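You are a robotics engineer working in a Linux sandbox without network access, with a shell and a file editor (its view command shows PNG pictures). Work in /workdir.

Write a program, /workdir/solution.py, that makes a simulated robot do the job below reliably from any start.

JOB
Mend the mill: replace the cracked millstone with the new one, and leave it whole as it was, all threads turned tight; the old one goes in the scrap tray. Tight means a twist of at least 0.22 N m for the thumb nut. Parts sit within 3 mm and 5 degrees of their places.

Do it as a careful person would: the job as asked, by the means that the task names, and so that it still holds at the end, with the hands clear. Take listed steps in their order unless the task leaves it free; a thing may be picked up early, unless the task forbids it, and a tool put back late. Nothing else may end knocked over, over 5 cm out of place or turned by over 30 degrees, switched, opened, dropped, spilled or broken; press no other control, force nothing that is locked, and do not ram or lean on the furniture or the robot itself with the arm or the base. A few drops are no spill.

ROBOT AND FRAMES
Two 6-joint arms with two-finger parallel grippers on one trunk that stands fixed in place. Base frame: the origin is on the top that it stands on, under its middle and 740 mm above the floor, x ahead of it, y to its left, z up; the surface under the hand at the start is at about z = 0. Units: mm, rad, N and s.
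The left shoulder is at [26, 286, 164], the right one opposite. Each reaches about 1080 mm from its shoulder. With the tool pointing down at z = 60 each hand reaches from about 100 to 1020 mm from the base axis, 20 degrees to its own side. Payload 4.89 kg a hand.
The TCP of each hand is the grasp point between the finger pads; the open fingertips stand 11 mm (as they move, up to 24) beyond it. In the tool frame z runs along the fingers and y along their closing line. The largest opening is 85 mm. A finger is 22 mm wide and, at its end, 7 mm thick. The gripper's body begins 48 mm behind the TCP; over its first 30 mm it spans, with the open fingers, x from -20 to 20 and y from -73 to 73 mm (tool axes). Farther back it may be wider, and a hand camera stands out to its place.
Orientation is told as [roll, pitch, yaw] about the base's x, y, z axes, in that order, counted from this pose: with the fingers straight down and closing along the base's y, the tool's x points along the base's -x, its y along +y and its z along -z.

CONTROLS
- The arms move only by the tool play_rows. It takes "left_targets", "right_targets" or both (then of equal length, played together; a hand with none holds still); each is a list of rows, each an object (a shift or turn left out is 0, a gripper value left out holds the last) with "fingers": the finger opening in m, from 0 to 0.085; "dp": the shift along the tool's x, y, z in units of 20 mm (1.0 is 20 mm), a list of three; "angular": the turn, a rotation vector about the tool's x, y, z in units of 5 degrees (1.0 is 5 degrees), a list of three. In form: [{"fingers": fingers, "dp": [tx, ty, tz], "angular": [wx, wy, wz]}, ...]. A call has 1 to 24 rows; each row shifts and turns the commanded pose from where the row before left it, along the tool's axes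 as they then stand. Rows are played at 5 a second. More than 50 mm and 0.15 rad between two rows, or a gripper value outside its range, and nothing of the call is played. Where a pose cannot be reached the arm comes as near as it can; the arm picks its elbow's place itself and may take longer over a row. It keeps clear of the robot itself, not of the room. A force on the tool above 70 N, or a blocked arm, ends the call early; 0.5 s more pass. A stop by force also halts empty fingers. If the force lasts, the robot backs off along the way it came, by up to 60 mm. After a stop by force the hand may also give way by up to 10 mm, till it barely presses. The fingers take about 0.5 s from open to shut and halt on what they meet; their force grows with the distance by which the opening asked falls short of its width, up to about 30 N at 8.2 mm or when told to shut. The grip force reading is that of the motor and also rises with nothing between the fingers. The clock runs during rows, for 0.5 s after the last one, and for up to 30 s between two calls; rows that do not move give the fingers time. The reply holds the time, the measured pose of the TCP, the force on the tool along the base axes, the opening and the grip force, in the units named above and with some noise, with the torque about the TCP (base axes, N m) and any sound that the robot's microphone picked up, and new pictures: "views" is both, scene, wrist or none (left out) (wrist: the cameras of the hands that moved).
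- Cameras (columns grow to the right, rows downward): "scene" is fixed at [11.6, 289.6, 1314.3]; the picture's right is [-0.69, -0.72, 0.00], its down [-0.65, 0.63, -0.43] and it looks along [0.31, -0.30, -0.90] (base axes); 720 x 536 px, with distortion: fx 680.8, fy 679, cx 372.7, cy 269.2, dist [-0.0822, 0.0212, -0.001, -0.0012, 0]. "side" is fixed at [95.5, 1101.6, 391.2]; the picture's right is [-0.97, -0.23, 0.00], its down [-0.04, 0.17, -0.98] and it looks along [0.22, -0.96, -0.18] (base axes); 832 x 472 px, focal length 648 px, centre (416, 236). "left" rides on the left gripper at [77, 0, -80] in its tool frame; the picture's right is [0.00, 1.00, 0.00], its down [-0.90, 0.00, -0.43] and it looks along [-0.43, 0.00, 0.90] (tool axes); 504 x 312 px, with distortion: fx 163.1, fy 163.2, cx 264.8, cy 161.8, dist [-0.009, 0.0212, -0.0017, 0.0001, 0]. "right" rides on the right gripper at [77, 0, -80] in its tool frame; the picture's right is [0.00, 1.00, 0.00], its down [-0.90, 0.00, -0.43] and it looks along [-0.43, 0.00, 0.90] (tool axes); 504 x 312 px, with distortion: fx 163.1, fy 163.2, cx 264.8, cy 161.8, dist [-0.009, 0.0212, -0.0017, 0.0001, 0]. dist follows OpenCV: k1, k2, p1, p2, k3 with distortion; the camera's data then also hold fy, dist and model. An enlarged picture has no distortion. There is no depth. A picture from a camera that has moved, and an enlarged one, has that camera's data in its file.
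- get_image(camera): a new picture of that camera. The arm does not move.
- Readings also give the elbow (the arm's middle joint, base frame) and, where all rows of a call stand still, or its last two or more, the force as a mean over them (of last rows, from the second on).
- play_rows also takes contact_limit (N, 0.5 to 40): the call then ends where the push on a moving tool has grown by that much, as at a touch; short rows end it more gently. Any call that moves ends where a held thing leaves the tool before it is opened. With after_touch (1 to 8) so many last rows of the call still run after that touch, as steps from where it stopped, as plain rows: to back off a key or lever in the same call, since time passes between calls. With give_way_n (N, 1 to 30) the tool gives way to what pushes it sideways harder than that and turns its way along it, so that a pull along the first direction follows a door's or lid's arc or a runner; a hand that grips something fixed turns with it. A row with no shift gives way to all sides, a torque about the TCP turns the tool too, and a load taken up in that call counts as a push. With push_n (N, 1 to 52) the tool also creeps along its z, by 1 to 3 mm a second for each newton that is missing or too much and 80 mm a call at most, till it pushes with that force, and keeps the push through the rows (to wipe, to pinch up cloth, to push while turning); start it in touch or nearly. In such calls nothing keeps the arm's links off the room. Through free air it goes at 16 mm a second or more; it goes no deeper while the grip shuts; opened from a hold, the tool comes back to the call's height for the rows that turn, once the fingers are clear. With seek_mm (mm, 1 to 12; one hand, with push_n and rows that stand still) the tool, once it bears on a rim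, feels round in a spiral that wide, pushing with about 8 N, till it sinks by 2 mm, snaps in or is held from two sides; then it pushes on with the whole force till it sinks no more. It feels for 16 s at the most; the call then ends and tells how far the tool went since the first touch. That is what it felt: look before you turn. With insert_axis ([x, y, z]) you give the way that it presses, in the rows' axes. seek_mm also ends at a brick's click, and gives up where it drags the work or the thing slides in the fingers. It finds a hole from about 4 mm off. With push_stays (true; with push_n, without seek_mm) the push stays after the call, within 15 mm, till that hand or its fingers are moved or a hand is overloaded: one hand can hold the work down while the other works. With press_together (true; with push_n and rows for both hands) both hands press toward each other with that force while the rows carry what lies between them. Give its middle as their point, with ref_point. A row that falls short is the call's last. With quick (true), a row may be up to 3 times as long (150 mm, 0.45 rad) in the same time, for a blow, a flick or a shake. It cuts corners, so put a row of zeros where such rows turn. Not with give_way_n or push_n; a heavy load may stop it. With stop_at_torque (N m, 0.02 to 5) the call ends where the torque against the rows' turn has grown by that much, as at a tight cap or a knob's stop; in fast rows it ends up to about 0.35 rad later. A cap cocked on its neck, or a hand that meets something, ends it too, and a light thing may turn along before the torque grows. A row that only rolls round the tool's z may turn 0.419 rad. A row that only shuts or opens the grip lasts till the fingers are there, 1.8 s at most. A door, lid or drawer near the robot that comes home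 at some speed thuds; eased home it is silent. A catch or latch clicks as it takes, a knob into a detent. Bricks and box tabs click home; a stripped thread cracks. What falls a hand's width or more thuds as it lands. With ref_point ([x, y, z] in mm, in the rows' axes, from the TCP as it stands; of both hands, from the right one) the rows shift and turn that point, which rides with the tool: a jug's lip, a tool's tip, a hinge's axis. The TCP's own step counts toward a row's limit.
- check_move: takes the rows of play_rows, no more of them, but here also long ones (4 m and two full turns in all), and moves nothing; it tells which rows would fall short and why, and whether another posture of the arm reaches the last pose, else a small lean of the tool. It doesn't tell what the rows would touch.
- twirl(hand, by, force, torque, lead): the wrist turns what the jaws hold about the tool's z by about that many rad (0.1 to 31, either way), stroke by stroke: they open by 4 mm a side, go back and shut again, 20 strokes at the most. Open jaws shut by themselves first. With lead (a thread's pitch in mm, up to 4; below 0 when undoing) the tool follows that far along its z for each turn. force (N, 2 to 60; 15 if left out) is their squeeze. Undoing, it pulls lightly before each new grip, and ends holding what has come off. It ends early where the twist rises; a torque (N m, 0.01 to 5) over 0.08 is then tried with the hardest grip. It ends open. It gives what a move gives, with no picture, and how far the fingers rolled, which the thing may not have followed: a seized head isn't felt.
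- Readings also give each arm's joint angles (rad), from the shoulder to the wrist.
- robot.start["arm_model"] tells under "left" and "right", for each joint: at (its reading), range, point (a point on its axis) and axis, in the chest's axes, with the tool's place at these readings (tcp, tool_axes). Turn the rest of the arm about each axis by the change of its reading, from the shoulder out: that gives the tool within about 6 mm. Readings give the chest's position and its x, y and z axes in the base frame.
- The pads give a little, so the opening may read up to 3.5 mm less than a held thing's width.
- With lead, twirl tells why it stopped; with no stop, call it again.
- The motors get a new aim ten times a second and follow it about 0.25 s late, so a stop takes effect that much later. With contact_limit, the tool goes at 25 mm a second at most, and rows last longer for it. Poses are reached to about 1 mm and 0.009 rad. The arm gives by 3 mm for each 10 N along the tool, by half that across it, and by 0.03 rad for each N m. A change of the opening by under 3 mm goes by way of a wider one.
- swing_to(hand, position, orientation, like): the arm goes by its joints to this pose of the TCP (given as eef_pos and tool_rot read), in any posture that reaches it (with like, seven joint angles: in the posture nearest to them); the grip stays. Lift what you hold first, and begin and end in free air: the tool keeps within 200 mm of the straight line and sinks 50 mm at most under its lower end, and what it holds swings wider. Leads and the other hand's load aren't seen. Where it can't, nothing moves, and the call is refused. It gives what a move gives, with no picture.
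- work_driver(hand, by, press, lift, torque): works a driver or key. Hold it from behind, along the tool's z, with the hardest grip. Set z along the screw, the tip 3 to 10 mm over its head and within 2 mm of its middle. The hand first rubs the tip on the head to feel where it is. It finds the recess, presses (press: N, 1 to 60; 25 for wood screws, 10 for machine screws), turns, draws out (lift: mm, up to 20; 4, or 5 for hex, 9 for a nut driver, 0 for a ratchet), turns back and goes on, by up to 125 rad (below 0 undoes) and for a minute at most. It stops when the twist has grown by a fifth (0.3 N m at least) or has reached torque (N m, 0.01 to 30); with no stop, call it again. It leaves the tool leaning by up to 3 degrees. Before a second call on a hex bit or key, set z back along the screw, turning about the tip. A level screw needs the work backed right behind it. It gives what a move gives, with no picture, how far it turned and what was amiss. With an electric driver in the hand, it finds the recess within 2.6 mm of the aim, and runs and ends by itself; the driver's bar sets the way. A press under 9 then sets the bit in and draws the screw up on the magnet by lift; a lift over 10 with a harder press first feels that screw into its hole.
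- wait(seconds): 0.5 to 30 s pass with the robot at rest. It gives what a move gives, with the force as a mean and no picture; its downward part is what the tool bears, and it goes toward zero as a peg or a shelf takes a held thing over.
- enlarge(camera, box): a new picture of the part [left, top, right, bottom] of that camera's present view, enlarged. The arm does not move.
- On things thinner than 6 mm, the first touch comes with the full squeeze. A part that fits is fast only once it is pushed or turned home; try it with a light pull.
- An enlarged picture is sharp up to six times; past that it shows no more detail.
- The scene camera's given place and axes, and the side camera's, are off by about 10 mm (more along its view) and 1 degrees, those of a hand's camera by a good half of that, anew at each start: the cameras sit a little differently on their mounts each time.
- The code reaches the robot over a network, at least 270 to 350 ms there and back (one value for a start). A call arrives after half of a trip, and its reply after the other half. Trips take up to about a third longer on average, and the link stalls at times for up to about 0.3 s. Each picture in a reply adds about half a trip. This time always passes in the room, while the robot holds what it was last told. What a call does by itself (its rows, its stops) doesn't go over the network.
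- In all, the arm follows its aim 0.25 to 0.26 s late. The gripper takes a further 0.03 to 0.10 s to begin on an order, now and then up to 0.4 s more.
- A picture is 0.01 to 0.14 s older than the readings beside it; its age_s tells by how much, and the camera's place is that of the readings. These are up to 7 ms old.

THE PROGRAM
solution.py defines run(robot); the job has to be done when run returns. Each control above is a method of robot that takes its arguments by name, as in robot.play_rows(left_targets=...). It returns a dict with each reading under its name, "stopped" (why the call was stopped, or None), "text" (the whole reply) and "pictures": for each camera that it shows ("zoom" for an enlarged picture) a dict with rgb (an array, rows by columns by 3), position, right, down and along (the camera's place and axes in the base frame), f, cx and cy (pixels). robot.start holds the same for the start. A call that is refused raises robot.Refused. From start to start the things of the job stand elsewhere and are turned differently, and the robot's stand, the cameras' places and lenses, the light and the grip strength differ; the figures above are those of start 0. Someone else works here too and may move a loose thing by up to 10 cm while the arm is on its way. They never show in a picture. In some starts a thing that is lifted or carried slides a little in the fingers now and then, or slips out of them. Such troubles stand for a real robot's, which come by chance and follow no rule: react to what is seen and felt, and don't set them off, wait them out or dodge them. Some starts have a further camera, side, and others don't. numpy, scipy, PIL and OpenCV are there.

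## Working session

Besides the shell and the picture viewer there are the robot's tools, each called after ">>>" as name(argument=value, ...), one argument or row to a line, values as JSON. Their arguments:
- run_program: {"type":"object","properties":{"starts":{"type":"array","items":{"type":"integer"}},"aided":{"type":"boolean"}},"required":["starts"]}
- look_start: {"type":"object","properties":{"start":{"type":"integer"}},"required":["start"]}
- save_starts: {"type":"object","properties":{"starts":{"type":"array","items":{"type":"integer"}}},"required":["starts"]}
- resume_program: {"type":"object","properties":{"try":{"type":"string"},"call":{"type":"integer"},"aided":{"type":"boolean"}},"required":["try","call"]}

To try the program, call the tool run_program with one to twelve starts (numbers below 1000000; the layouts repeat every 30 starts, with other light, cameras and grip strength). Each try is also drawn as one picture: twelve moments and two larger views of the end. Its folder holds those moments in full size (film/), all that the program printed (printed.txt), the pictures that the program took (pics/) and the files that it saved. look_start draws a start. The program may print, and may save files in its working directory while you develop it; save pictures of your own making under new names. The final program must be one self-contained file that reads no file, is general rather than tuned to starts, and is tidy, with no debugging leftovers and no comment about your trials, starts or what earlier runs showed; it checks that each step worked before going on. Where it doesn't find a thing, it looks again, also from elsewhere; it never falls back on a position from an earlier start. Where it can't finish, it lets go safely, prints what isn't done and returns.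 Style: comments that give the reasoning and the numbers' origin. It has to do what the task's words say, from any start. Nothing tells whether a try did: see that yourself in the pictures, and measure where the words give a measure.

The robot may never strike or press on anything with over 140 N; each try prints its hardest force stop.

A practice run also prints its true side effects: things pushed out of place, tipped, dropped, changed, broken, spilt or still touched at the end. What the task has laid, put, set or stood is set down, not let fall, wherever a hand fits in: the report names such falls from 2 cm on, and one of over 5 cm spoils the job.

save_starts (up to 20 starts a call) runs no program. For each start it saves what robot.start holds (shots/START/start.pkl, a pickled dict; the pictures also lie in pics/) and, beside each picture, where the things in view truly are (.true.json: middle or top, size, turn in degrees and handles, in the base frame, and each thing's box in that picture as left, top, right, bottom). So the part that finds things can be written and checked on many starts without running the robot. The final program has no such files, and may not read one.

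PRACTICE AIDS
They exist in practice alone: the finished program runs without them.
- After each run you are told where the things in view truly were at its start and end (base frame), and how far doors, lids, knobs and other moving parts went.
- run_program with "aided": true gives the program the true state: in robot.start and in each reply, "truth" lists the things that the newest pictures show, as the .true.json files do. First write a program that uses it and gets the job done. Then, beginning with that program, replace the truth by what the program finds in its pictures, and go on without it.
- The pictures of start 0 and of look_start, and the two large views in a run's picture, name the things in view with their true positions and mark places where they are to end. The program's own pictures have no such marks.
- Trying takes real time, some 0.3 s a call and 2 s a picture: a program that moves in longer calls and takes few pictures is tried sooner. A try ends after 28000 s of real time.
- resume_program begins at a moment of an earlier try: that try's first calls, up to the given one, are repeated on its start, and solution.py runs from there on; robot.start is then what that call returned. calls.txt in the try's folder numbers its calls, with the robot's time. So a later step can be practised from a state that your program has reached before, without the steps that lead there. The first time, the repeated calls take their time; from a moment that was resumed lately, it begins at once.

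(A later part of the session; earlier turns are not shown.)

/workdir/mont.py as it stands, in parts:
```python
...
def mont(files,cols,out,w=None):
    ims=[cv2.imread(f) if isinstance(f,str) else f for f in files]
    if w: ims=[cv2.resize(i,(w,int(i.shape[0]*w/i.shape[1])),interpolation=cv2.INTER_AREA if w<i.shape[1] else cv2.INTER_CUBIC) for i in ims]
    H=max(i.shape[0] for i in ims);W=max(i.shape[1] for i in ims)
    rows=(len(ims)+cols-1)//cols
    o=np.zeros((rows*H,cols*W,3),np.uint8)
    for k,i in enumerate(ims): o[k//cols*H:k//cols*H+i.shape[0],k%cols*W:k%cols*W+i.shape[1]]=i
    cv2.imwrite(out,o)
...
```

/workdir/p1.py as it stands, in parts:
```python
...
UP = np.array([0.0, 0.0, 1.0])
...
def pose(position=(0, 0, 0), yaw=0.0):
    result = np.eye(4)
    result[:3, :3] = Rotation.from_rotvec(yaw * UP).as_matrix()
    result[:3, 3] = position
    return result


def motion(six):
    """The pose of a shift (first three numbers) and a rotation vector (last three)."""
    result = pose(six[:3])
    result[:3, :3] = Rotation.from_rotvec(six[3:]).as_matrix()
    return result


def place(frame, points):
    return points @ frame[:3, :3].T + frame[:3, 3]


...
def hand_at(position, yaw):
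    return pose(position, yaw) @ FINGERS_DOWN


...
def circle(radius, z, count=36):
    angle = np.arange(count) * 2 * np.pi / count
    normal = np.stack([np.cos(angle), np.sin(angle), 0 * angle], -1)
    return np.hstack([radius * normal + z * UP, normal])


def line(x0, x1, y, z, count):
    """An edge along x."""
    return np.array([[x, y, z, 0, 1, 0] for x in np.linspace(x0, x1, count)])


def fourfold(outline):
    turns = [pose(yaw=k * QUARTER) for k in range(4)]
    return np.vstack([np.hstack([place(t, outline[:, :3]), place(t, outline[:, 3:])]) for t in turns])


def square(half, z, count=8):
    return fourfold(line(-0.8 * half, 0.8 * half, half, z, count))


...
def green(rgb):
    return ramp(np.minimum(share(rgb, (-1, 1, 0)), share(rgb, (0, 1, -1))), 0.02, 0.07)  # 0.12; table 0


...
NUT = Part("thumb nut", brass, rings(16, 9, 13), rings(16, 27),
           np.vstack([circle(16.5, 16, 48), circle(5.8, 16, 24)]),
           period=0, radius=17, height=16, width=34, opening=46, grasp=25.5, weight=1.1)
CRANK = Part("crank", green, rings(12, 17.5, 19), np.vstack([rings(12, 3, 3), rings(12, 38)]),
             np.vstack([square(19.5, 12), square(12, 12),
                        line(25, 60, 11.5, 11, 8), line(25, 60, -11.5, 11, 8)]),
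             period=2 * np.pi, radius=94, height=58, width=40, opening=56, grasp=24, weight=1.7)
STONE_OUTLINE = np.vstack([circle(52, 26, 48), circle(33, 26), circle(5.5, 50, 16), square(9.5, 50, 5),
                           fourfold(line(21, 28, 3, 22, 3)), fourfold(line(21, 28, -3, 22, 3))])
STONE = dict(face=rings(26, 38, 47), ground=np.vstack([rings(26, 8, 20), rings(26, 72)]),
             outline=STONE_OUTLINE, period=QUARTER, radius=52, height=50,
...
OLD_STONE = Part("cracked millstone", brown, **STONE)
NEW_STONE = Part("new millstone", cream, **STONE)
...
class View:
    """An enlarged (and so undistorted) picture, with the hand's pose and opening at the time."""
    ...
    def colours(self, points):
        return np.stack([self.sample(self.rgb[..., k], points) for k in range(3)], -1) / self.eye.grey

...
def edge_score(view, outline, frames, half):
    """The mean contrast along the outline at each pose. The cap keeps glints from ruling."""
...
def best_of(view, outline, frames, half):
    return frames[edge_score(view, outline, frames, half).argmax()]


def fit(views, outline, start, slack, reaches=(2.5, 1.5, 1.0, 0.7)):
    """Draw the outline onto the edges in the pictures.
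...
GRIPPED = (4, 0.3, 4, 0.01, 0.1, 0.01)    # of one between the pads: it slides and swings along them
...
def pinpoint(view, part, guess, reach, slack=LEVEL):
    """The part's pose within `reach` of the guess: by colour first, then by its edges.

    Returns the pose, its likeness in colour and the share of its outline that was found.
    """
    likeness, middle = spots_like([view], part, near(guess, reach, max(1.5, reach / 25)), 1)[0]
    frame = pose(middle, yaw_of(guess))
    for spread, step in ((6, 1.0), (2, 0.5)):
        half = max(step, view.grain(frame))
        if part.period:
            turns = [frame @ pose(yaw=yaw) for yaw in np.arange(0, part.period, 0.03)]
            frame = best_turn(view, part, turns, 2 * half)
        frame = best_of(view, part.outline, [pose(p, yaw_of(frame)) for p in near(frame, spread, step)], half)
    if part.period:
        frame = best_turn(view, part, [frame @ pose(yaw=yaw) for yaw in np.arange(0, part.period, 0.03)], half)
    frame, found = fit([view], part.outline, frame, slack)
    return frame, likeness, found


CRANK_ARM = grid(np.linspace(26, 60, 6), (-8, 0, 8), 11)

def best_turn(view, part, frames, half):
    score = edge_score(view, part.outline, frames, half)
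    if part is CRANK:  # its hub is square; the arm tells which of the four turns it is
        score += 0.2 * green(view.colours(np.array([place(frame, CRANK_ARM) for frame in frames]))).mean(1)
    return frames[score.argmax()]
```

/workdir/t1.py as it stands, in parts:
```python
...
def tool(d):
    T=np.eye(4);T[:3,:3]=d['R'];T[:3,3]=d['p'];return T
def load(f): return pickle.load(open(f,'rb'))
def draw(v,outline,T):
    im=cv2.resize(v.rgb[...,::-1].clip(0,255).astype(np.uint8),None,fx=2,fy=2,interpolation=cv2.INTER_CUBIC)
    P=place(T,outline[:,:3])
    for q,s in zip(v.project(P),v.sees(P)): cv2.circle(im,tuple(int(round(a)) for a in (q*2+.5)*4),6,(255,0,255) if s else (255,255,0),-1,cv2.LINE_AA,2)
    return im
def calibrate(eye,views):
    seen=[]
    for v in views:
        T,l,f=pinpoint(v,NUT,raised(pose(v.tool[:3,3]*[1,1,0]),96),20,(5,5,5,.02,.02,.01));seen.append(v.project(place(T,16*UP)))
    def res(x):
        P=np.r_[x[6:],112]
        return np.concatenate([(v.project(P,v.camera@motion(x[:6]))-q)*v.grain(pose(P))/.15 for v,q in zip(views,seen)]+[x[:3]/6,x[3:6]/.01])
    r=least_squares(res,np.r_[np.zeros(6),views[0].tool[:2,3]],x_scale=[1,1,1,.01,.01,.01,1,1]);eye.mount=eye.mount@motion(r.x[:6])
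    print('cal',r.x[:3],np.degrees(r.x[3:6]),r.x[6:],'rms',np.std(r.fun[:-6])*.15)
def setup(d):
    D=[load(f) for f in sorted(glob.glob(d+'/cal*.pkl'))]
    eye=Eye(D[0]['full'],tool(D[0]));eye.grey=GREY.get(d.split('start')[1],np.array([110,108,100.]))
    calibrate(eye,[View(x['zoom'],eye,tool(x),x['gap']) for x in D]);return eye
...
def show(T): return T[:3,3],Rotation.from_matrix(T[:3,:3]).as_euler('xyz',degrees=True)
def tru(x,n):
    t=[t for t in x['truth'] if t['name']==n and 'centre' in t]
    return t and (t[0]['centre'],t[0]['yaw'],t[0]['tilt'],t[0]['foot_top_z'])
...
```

View /workdir/v/a.png

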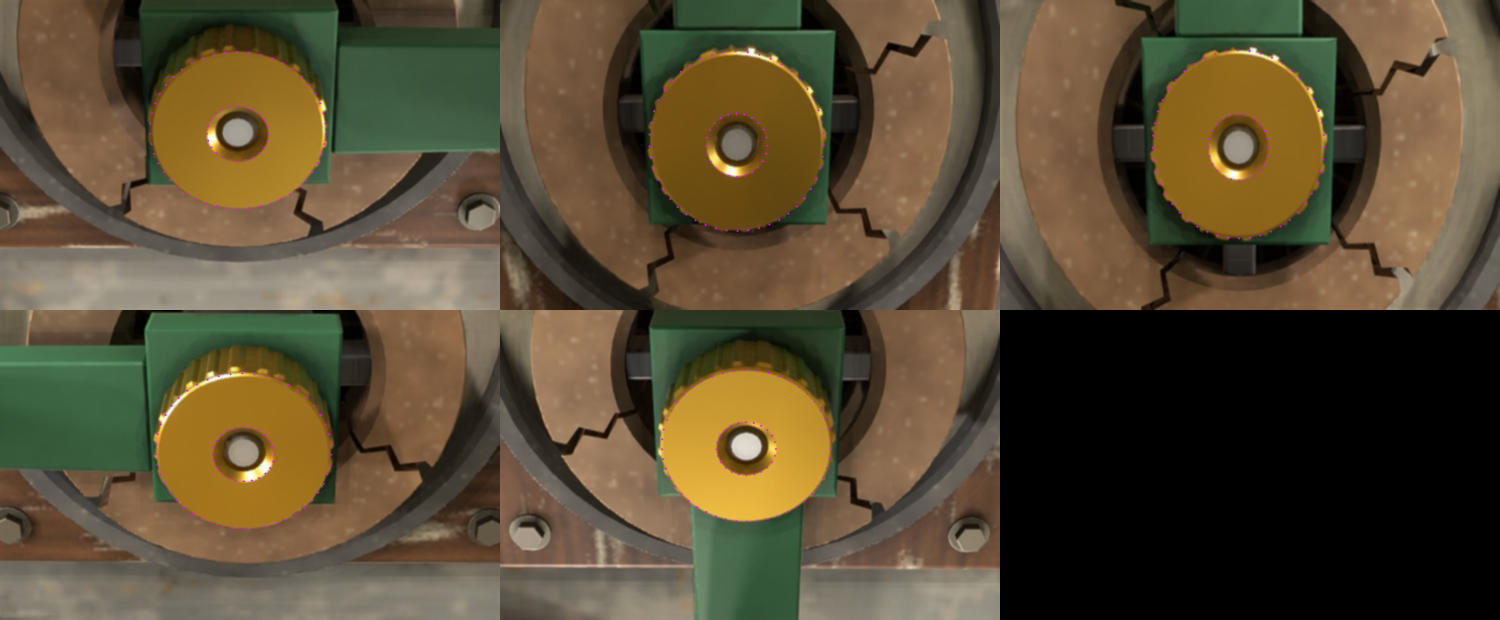

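```bash
cd /workdir; sed -i 's/raised(pose(v.tool\[:3,3\]\*\[1,1,0\]),96),20/raised(pose(views[0].tool[:3,3]*[1,1,0]),96),25/' t1.py; python3 t1.py
```

```text
cal [-1.98  1.49  5.51] [-0.6  0.3  0.9] [370.63 -10.1 ] rms 0.14216208196860797
cal0 [370.68  -9.95  96.01] [-0.   -0.01 -0.02] 0.97 0.89 ([370.0, -10.0, 104.0], -90.0, 0, [96.0, 112.0]) 0.1
tablenut [201.28  61.22   0.02] [ 0.   -0.01 -0.01] 0.96 0.89 ([201.0, 61.0, 8.0], -166.0, 0, [0.0, 16.0]) 0.1
tablecrank [189.76 -39.66   0.  ] [  0.    -0.   -90.46] 0.97 0.76 ([190.0, -75.0, 29.0], -90.0, 0, [0.0, 58.0]) 0.2
sagcrank [369.98  -9.58  88.89] [  1.45   6.01 -89.71] 0.92 0.65 ([370.0, -49.0, 111.0], -90.0, 8, [74.0, 147.0]) 0.2
oldstone [370.12 -10.6   45.95] [  0.02  -0.06 164.27] 1.56 0.72 ([370.0, -10.0, 71.0], -90.0, 0, [46.0, 96.0]) 0.3
tray [ 284.91 -242.66   -0.04] [  -0.02   -0.03 -121.17] 1.0 0.94 ([285.0, -242.0, 13.0], -121.0, 0, [0.0, 25.0]) 0.1
tray [ 283.55 -242.9     3.98] [  0.01  -0.02 178.91] 1.74 0.84 ([284.0, -242.0, 29.0], -90.0, 0, [4.0, 54.0]) 0.2
new0 [373.14 197.87  -0.04] [  -0.     -0.03 -149.12] 1.09 0.83 ([373.0, 198.0, 25.0], 105.0, 0, [0.0, 50.0]) 0.3
new1 [373.77 197.82  -0.03] [  0.03   0.01 104.35] 1.08 0.86 ([373.0, 198.0, 25.0], 105.0, 0, [0.0, 50.0]) 0.2
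cal [ -3.37   3.18 -12.29] [-0.37  0.23  0.3 ] [270.29  39.95] rms 0.04588345980983752
   new0 [344.11 227.47   0.02] [  0.    -0.02 179.47] 1.11 0.77 [344.0, 228.0, 25.0] 1.0
   new1 [343.93 227.88   0.  ] [  -0.     -0.01 -165.35] 1.03 0.73 [344.0, 228.0, 25.0] 1.0
cal [-0.17 -1.83  4.95] [ 0.25 -0.04 -0.11] [320.2   40.17] rms 0.035038621863227926
   new0 [ 46.24 158.73  -0.07] [   0.03    0.02 -132.05] 1.1 0.85 [47.0, 158.0, 25.0] 48.0
   new1 [ 45.65 158.06  -0.07] [ 0.05 -0.03 48.48] 1.05 0.56 [47.0, 158.0, 25.0] 48.0
cal [-0.66 -3.06  0.59] [-0.24  0.03  0.02] [ 370.71 -210.08] rms 0.1258614492124627
   new0 [ 111.15 -130.25   -0.03] [ 0.01 -0.03 57.11] 1.08 0.87 [112.0, -130.0, 25.0] 58.0
   new1 [ 111.52 -130.18   -0.06] [ 0.05 -0.04 57.56] 1.02 0.85 [112.0, -130.0, 25.0] 58.0
cal [-1.04 -0.12  1.45] [-0.73  0.12  0.14] [320.59  39.66] rms 0.06778859651109437
   new0 [254.49 196.32   0.05] [-0.    0.01 99.96] 1.27 0.78 [254.0, 197.0, 25.0] 13.0
   new1 [254.66 196.71   0.06] [ -0.07  -0.02 102.8 ] 1.17 0.73 [254.0, 197.0, 25.0] 13.0
cal [-6.17  5.78 -2.84] [ 0.38  0.05 -0.4 ] [320.65  39.84] rms 0.03529141224900239
   new0 [117.11 239.44   0.02] [-0.02  0.02 92.96] 1.15 0.83 [118.0, 240.0, 25.0] 4.0
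   new1 [117.58 240.03   0.04] [ -0.02   0.03 109.01] 1.05 0.77 [118.0, 240.0, 25.0] 4.0
cal [ 3.06  3.49 -3.11] [-0.15 -0.07 -0.1 ] [370.42 -10.08] rms 0.07458813283415139
   new0 [131.68  41.85   0.02] [-0.   -0.02 59.92] 1.14 0.89 [132.0, 42.0, 25.0] 60.0
   new1 [131.64  41.93   0.08] [ -0.01   0.04 149.79] 1.12 0.89 [132.0, 42.0, 25.0] 60.0
```

View /workdir/v/a.png

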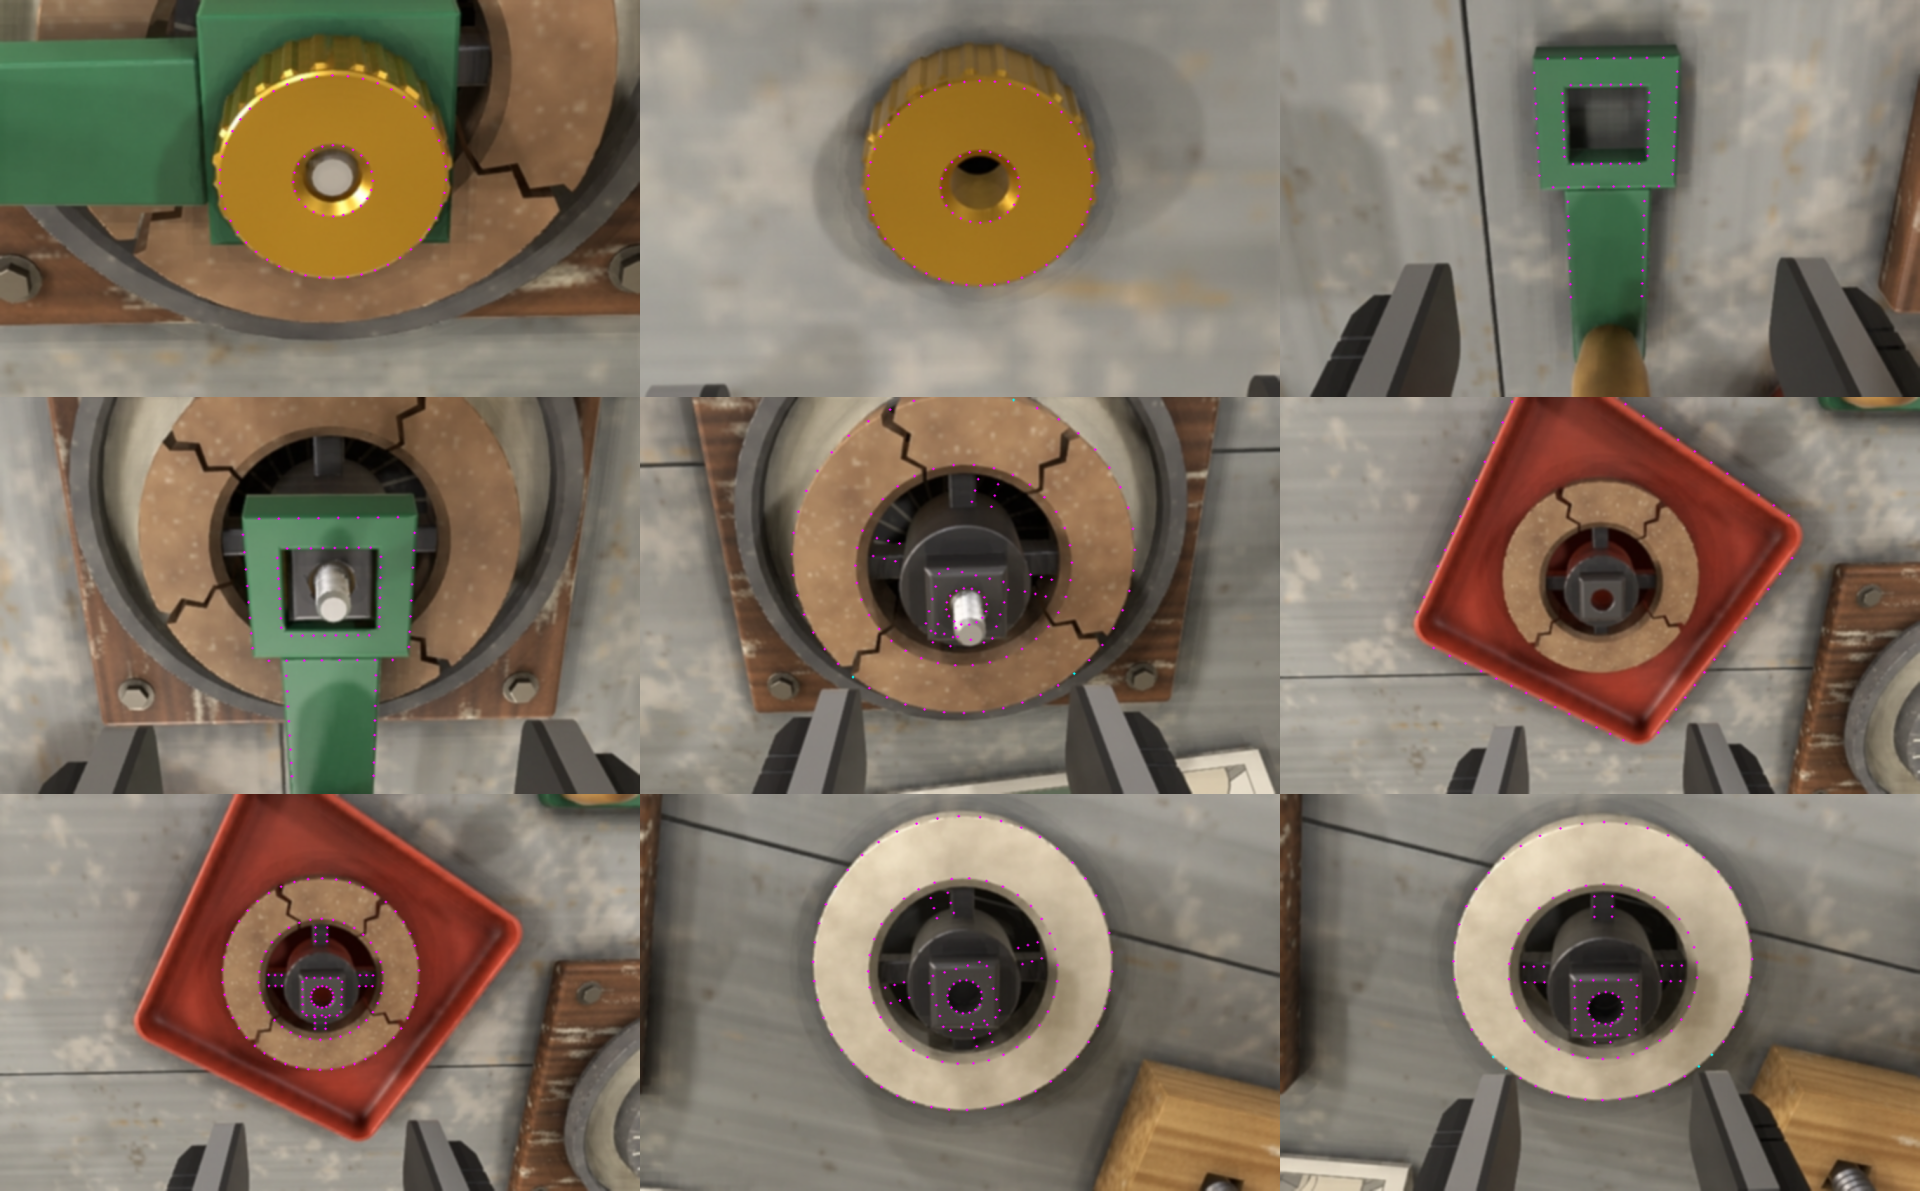

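```bash
cd /workdir; python3 - <<'E'
s=open('p1.py').read()
s=s.replace('''STONE_OUTLINE = np.vstack([circle(52, 26, 48), circle(33, 26), circle(5.5, 50, 16), square(9.5, 50, 5),
                           fourfold(line(21, 28, 3, 22, 3)), fourfold(line(21, 28, -3, 22, 3))])
''','''BOSS = np.vstack([square(9.5, 50), square(11, 48.5)])
STONE_OUTLINE = np.vstack([circle(52, 25.5, 48), circle(33, 26), circle(5.5, 50, 16), square(9.5, 50, 5)])
''')
a=s.index('def best_turn')
s=s[:a]+'''def best_turn(view, part, frame, half):
    """The part's turn about its hole. A true edge has contrast across it and none along it."""
    frames = [frame @ pose(yaw=yaw) for yaw in np.arange(0, part.period, 0.03)]
    marks = BOSS if part.outline is STONE_OUTLINE else part.outline
    along = np.hstack([marks[:, :3], np.cross(UP, marks[:, 3:])])
    score = edge_score(view, marks, frames, half) - edge_score(view, along, frames, half)
    if part is CRANK:  # its hub is square; the arm tells which of the four turns it is
        score += 0.2 * green(view.colours(np.array([place(frame, CRANK_ARM) for frame in frames]))).mean(1)
    return frames[score.argmax()]
'''
s=s.replace('''            turns = [frame @ pose(yaw=yaw) for yaw in np.arange(0, part.period, 0.03)]
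            frame = best_turn(view, part, turns, 2 * half)''','''            frame = best_turn(view, part, frame, 2 * half)''')
s=s.replace('''best_turn(view, part, [frame @ pose(yaw=yaw) for yaw in np.arange(0, part.period, 0.03)], half)''','best_turn(view, part, frame, half)')
s+='''

def in_hand(view, part, guess):
    """The held part's pose in the tool frame, and the share of its outline that was found.

    Between the pads it can only slide along them and swing about their closing line.
    """
    frame = view.tool @ guess
    for slide, swing, step in ((9, 0.24, 1.5), (1.5, 0.045, 0.5)):
        slides, swings = np.arange(-slide, slide + 0.1, step), np.arange(-swing, swing + 0.001, step / 33)
        pivot = pose(part.height * UP if part is not CRANK else 6 * UP)
        frames = [frame @ pivot @ motion([x, 0, z, 0, pitch, 0]) @ np.linalg.inv(pivot)
                  for x in slides for z in slides for pitch in swings]
        frame = best_of(view, part.outline, frames, step)
    frame, found = fit([view], part.outline, frame, GRIPPED, reaches=(1.0, 0.7))
    return np.linalg.inv(view.tool) @ frame, found
'''
open('p1.py','w').write(s)
E
python3 t1.py | grep -E "new|old|tray" | cut -c1-120
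cat > t2.py <<'E'
from t1 import *
ims=[]
def held(eye,f,part,name):
    x=load(f);v=View(x['zoom'],eye,tool(x),x['gap']);t0=time.time()
    H,fd=in_hand(v,part,np.linalg.inv(hand_at(part.grasp*UP,0)));T=v.tool@H
    print(f[5:],*show(hand_at(part.grasp*UP,0)@H),round(fd,2),'| world',*show(T),tru(x,name),round(time.time()-t0,1));ims.append(draw(v,part.outline,T))
eye=setup('runs/008_start10')
for f,part,name in (('8_start10/heldnut',NUT,'thumb nut'),('8_start10/heldnut2',NUT,'thumb nut'),('8_start10/heldcrank0',CRANK,'mill crank'),('8_start10/heldcrank2',CRANK,'mill crank'),('9_start10/heldcrank2',CRANK,'mill crank'),('8_start10/heldold',OLD_STONE,'cracked millstone')): held(eye,f'runs/00{f}.pkl',part,name)
for d in sorted(glob.glob('runs/010*')):
    eye=setup(d);held(eye,d+'/heldnew2.pkl',NEW_STONE,'new millstone')
mont.mont(ims,4,'v/a.png',480)
E
python3 t2.py | grep -v ^cal
```

```text
oldstone [370.2  -10.58  45.97] [ 0.05  0.01 97.95] 1.56 0.81 ([370.0, -10.0, 71.0], -90.0, 0, [46.0, 96.0]) 0.2
tray [ 284.95 -242.67   -0.04] [  0.03  -0.02 148.81] 1.0 0.94 ([285.0, -242.0, 13.0], -121.0, 0, [0.0, 25.0]) 0.1
tray [ 283.63 -242.92    4.  ] [-0.    0.01 88.77] 1.74 0.9 ([284.0, -242.0, 29.0], -90.0, 0, [4.0, 54.0]) 0.2
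new0 [373.23 197.88  -0.01] [  0.02   0.02 104.17] 1.09 0.92 ([373.0, 198.0, 25.0], 105.0, 0, [0.0, 50.0]) 0.2
new1 [373.86 197.87   0.01] [ -0.     0.01 103.7 ] 1.08 0.93 ([373.0, 198.0, 25.0], 105.0, 0, [0.0, 50.0]) 0.2
   new0 [344.09 227.48   0.03] [ 0.02  0.   92.72] 1.11 0.89 [344.0, 228.0, 25.0] 1.0
   new1 [344.11 227.93   0.03] [  -0.01   -0.01 -179.03] 1.03 0.84 [344.0, 228.0, 25.0] 1.0
   new0 [ 46.2  158.73  -0.01] [ -0.01   0.   136.03] 1.1 0.88 [47.0, 158.0, 25.0] 48.0
   new1 [ 46.04 158.15  -0.01] [ -0.03  -0.   136.76] 1.05 0.86 [47.0, 158.0, 25.0] 48.0
   new0 [ 111.14 -130.23   -0.  ] [   0.      0.04 -121.83] 1.08 0.92 [112.0, -130.0, 25.0] 58.0
   new1 [ 111.64 -130.25   -0.03] [ -0.01  -0.01 153.96] 1.02 0.95 [112.0, -130.0, 25.0] 58.0
   new0 [254.51 196.41   0.05] [  0.     0.   100.58] 1.27 0.72 [254.0, 197.0, 25.0] 13.0
   new1 [254.77 196.72   0.06] [ -0.08  -0.01 102.81] 1.17 0.58 [254.0, 197.0, 25.0] 13.0
   new0 [117.1  239.44   0.04] [   0.02    0.02 -175.43] 1.15 0.87 [118.0, 240.0, 25.0] 4.0
   new1 [117.66 240.13   0.06] [-0.03  0.03 93.75] 1.05 0.82 [118.0, 240.0, 25.0] 4.0
   new0 [131.68  41.86   0.04] [   0.01    0.02 -120.66] 1.14 0.94 [132.0, 42.0, 25.0] 60.0
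   new1 [131.66  41.9    0.08] [ -0.02   0.05 149.78] 1.12 0.9 [132.0, 42.0, 25.0] 60.0
008_start10/heldnut.pkl [ 0.96 -0.12 -1.46] [-0.1  -1.87 -0.  ] 0.93 | world [371.96  -9.91 149.14] [-0.1  -1.87  0.11] ([372.0, -10.0, 157.0], -166.0, 0, [149.0, 165.0]) 0.3
008_start10/heldnut2.pkl [ 0.73 -0.09  0.27] [ 0.06 -1.72  0.  ] 0.93 | world [372.6   -9.19 120.27] [   0.34   -1.49 -165.59] ([373.0, -9.0, 128.0], 29.0, 1, [120.0, 137.0]) 0.3
008_start10/heldcrank0.pkl [-0.84 -0.11  1.53] [0.4  7.26 0.27] 0.84 | world [370.33  -9.77 116.43] [  0.51   7.49 -89.78] ([370.0, -49.0, 141.0], -90.0, 8, [105.0, 178.0]) 0.3
008_start10/heldcrank2.pkl [0.18 0.19 2.62] [0.24 1.13 0.4 ] 0.77 | world [370.73 -10.42 104.12] [  0.35   1.01 -89.73] ([370.0, -48.0, 132.0], -90.0, 0, [103.0, 161.0]) 0.3
009_start10/heldcrank2.pkl [ 2.07 -0.17 -1.49] [ 0.11 -0.67 -0.03] 0.81 | world [369.53 -12.19 100.4 ] [ -0.12  -0.5  -90.09] ([369.0, -47.0, 130.0], -90.0, 0, [101.0, 160.0]) 0.3
008_start10/heldold.pkl [-0.42 -0.1  -0.66] [ 0.09  0.42 -0.03] 0.92 | world [370.61 -12.29 126.74] [ 0.38  0.3  -0.03] ([370.0, -12.0, 152.0], -90.0, 0, [126.0, 177.0]) 0.5
010_start1/heldnew2.pkl [-1.04 -0.18  1.29] [ 0.1   0.29 -0.12] 0.9 | world [269.82  38.44 167.9 ] [-0.07  0.52 -0.24] ([270.0, 38.0, 192.0], 0.0, 0, [167.0, 218.0]) 0.4
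010_start11/heldnew2.pkl [-0.88 -0.29 -0.51] [-0.16  0.32 -0.1 ] 0.87 | world [319.12  38.59 165.99] [-0.27  0.32 -0.1 ] ([319.0, 39.0, 192.0], -180.0, 0, [166.0, 217.0]) 0.5
010_start17/heldnew2.pkl [-0.17 -0.21 -0.13] [ 0.21  0.08 -0.05] 0.96 | world [ 370.74 -211.81  166.67] [ 0.21  0.25 -0.17] ([371.0, -212.0, 192.0], 90.0, 0, [167.0, 217.0]) 0.5
010_start20/heldnew2.pkl [-0.72 -0.11  2.39] [ 0.01  0.05 -0.04] 0.9 | world [318.48  36.81 168.49] [ 0.12  0.05 -0.27] ([319.0, 37.0, 191.0], 0.0, 0, [166.0, 216.0]) 0.5
010_start3/heldnew2.pkl [-1.05 -0.3  -4.5 ] [-0.49 -1.02 -0.02] 0.94 | world [319.52  38.84 162.4 ] [-0.38 -1.25 -0.14] ([319.0, 40.0, 186.0], 90.0, 2, [160.0, 212.0]) 0.5
010_start7/heldnew2.pkl [-0.57 -0.28  1.22] [-0.39 -0.22 -0.09] 0.89 | world [371.36  -9.22 167.82] [-0.61 -0.16 -0.27] ([371.0, -9.0, 192.0], -90.0, 0, [166.0, 217.0]) 0.4
```

View /workdir/v/a.png

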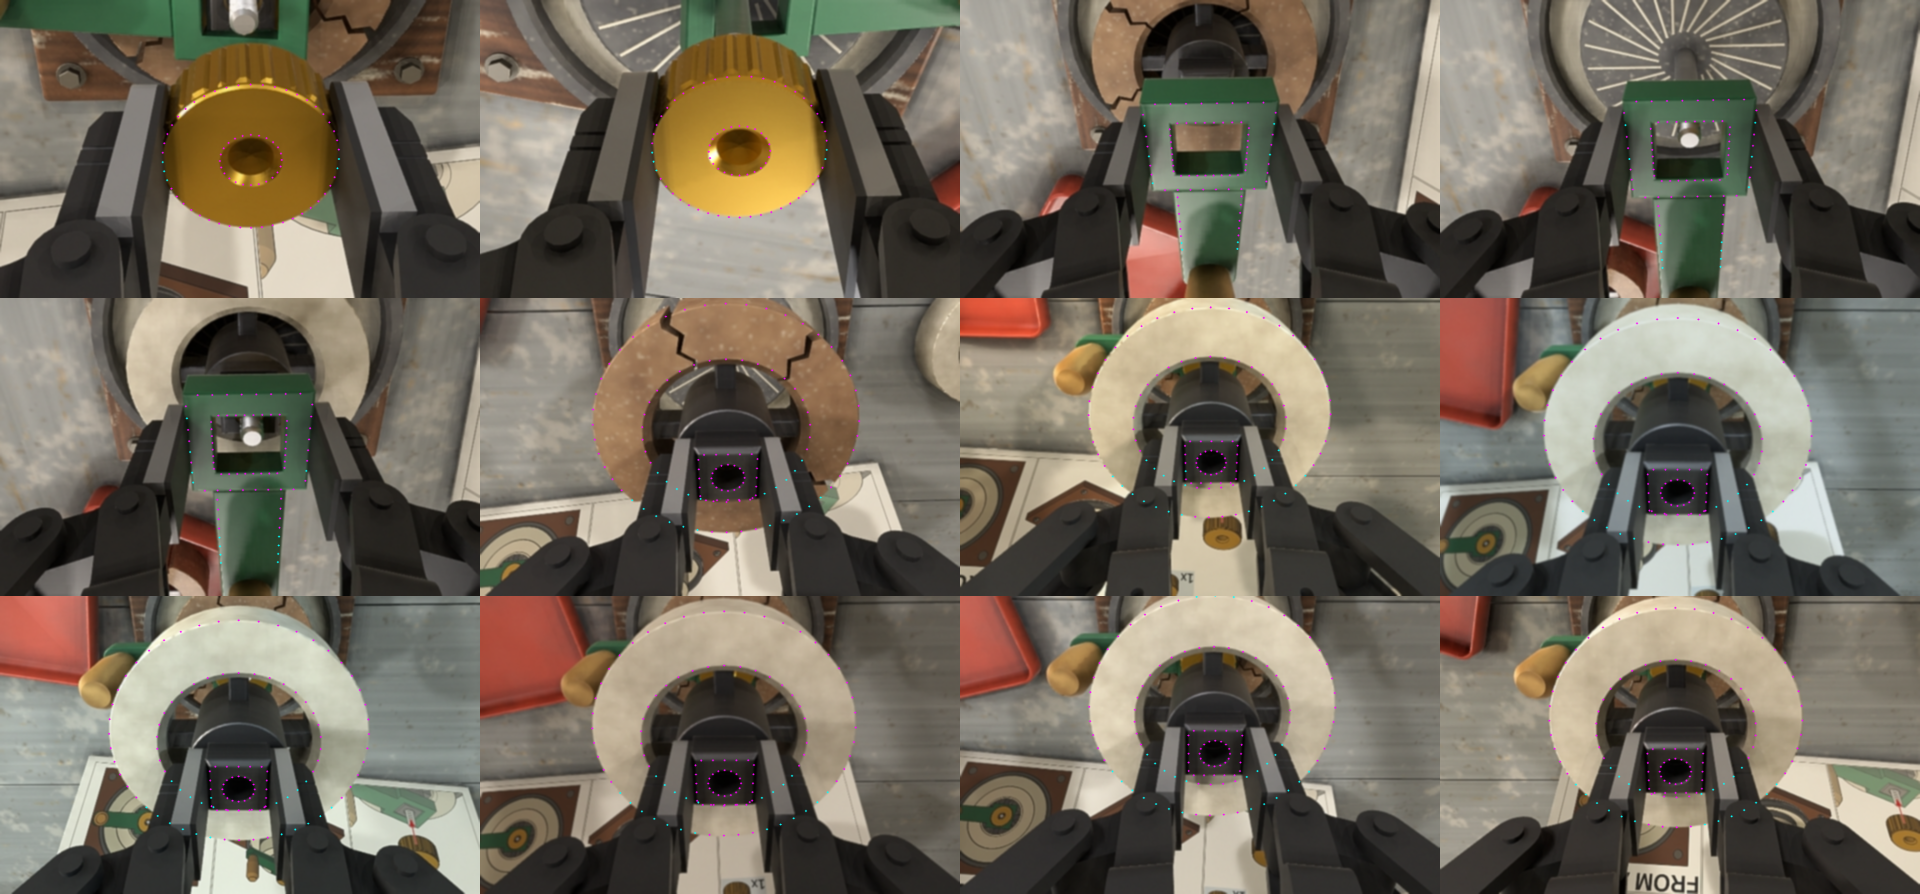

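```bash
cd /workdir; grep -ho "stop .*" runs/0{04,05,06,07,08,09,11}*/log.txt | sed 's/[0-9.]\+/N/g' | sort | uniq -c | sort -rn | cut -c1-330 | head -12; grep -h -i "check" runs/*/calls.txt | head -3 | cut -c1-200; grep -h -i "reach" runs/*/log.txt runs/*/printed.txt | sort | uniq | cut -c1-420 | head -5
```

```text
    102 stop None
     15 stop stopped in row N (right hand): the force on the tool changed by as much as was asked; the commanded pose now lies on the row's line, as far along as the tool got
     12 stop stops so far: N, the hardest at N N
      5 stop stopped in row N (right hand): the force on the tool changed by as much as was asked; the commanded pose now lies on the row's line, as far along as the tool got stopped in row N (right hand): the force on the tool changed by as much as was asked; the commanded pose now lies on the row's line, as far along as the to
      2 stop the right tool went since the first touch: [-N, -N, N]
      2 stop stopped in row N (right hand): the held thing left the tool; the commanded pose is now the measured one
      1 stop the right tool went since the first touch: [N, N, N]
      1 stop the right tool went since the first touch: [-N, N, -N] stopped in row N (right hand): it sank and bears again, or is held from two sides; the commanded pose is now the measured one
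      1 stop the right tool went since the first touch: [-N, -N, -N] stopped in row N (right hand): it sank and bears again, or is held from two sides; the commanded pose is now the measured one
      1 stop the right tool went since the first touch: [-N, -N, -N]
      1 stop stops so far: N, the hardest at N N stopped in row N (right hand): the force on the tool changed by as much as was asked; the commanded pose now lies on the row's line, as far along as the tool got
2 2.2 s check_move
3 2.5 s check_move
4 2.8 s check_move
left (112, -130) -1.57 every row is in reach
left (112, -130) 0 every row is in reach
left (112, -130) 1.57 left hand would fall short: row 9, 10 (row 9: the arm would meet the other arm; short by 25.0 mm and 0.0 rad; no clear posture reaches the last pose from here; it does with the tool turned by [-0.262, 0.0, 0.0] rad about the base axes)
left (112, -130) 3.1 left hand would fall short: row 8, 9, 10, 11, 12, 13, 14 (row 8: joint 6 at its end (1 is at the shoulder); short by 17.0 mm and 0.087 rad; another posture of the arm reaches the last pose)
left (118, 240) -1.57 left hand would fall short: row 7, 8, 9 (row 7: the arm would meet the robot's body; short by 10.0 mm and 0.0 rad; no clear posture reaches the last pose from here; it does with the tool turned by [0.192, 0.192, 0.0] rad about the base axes)
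```

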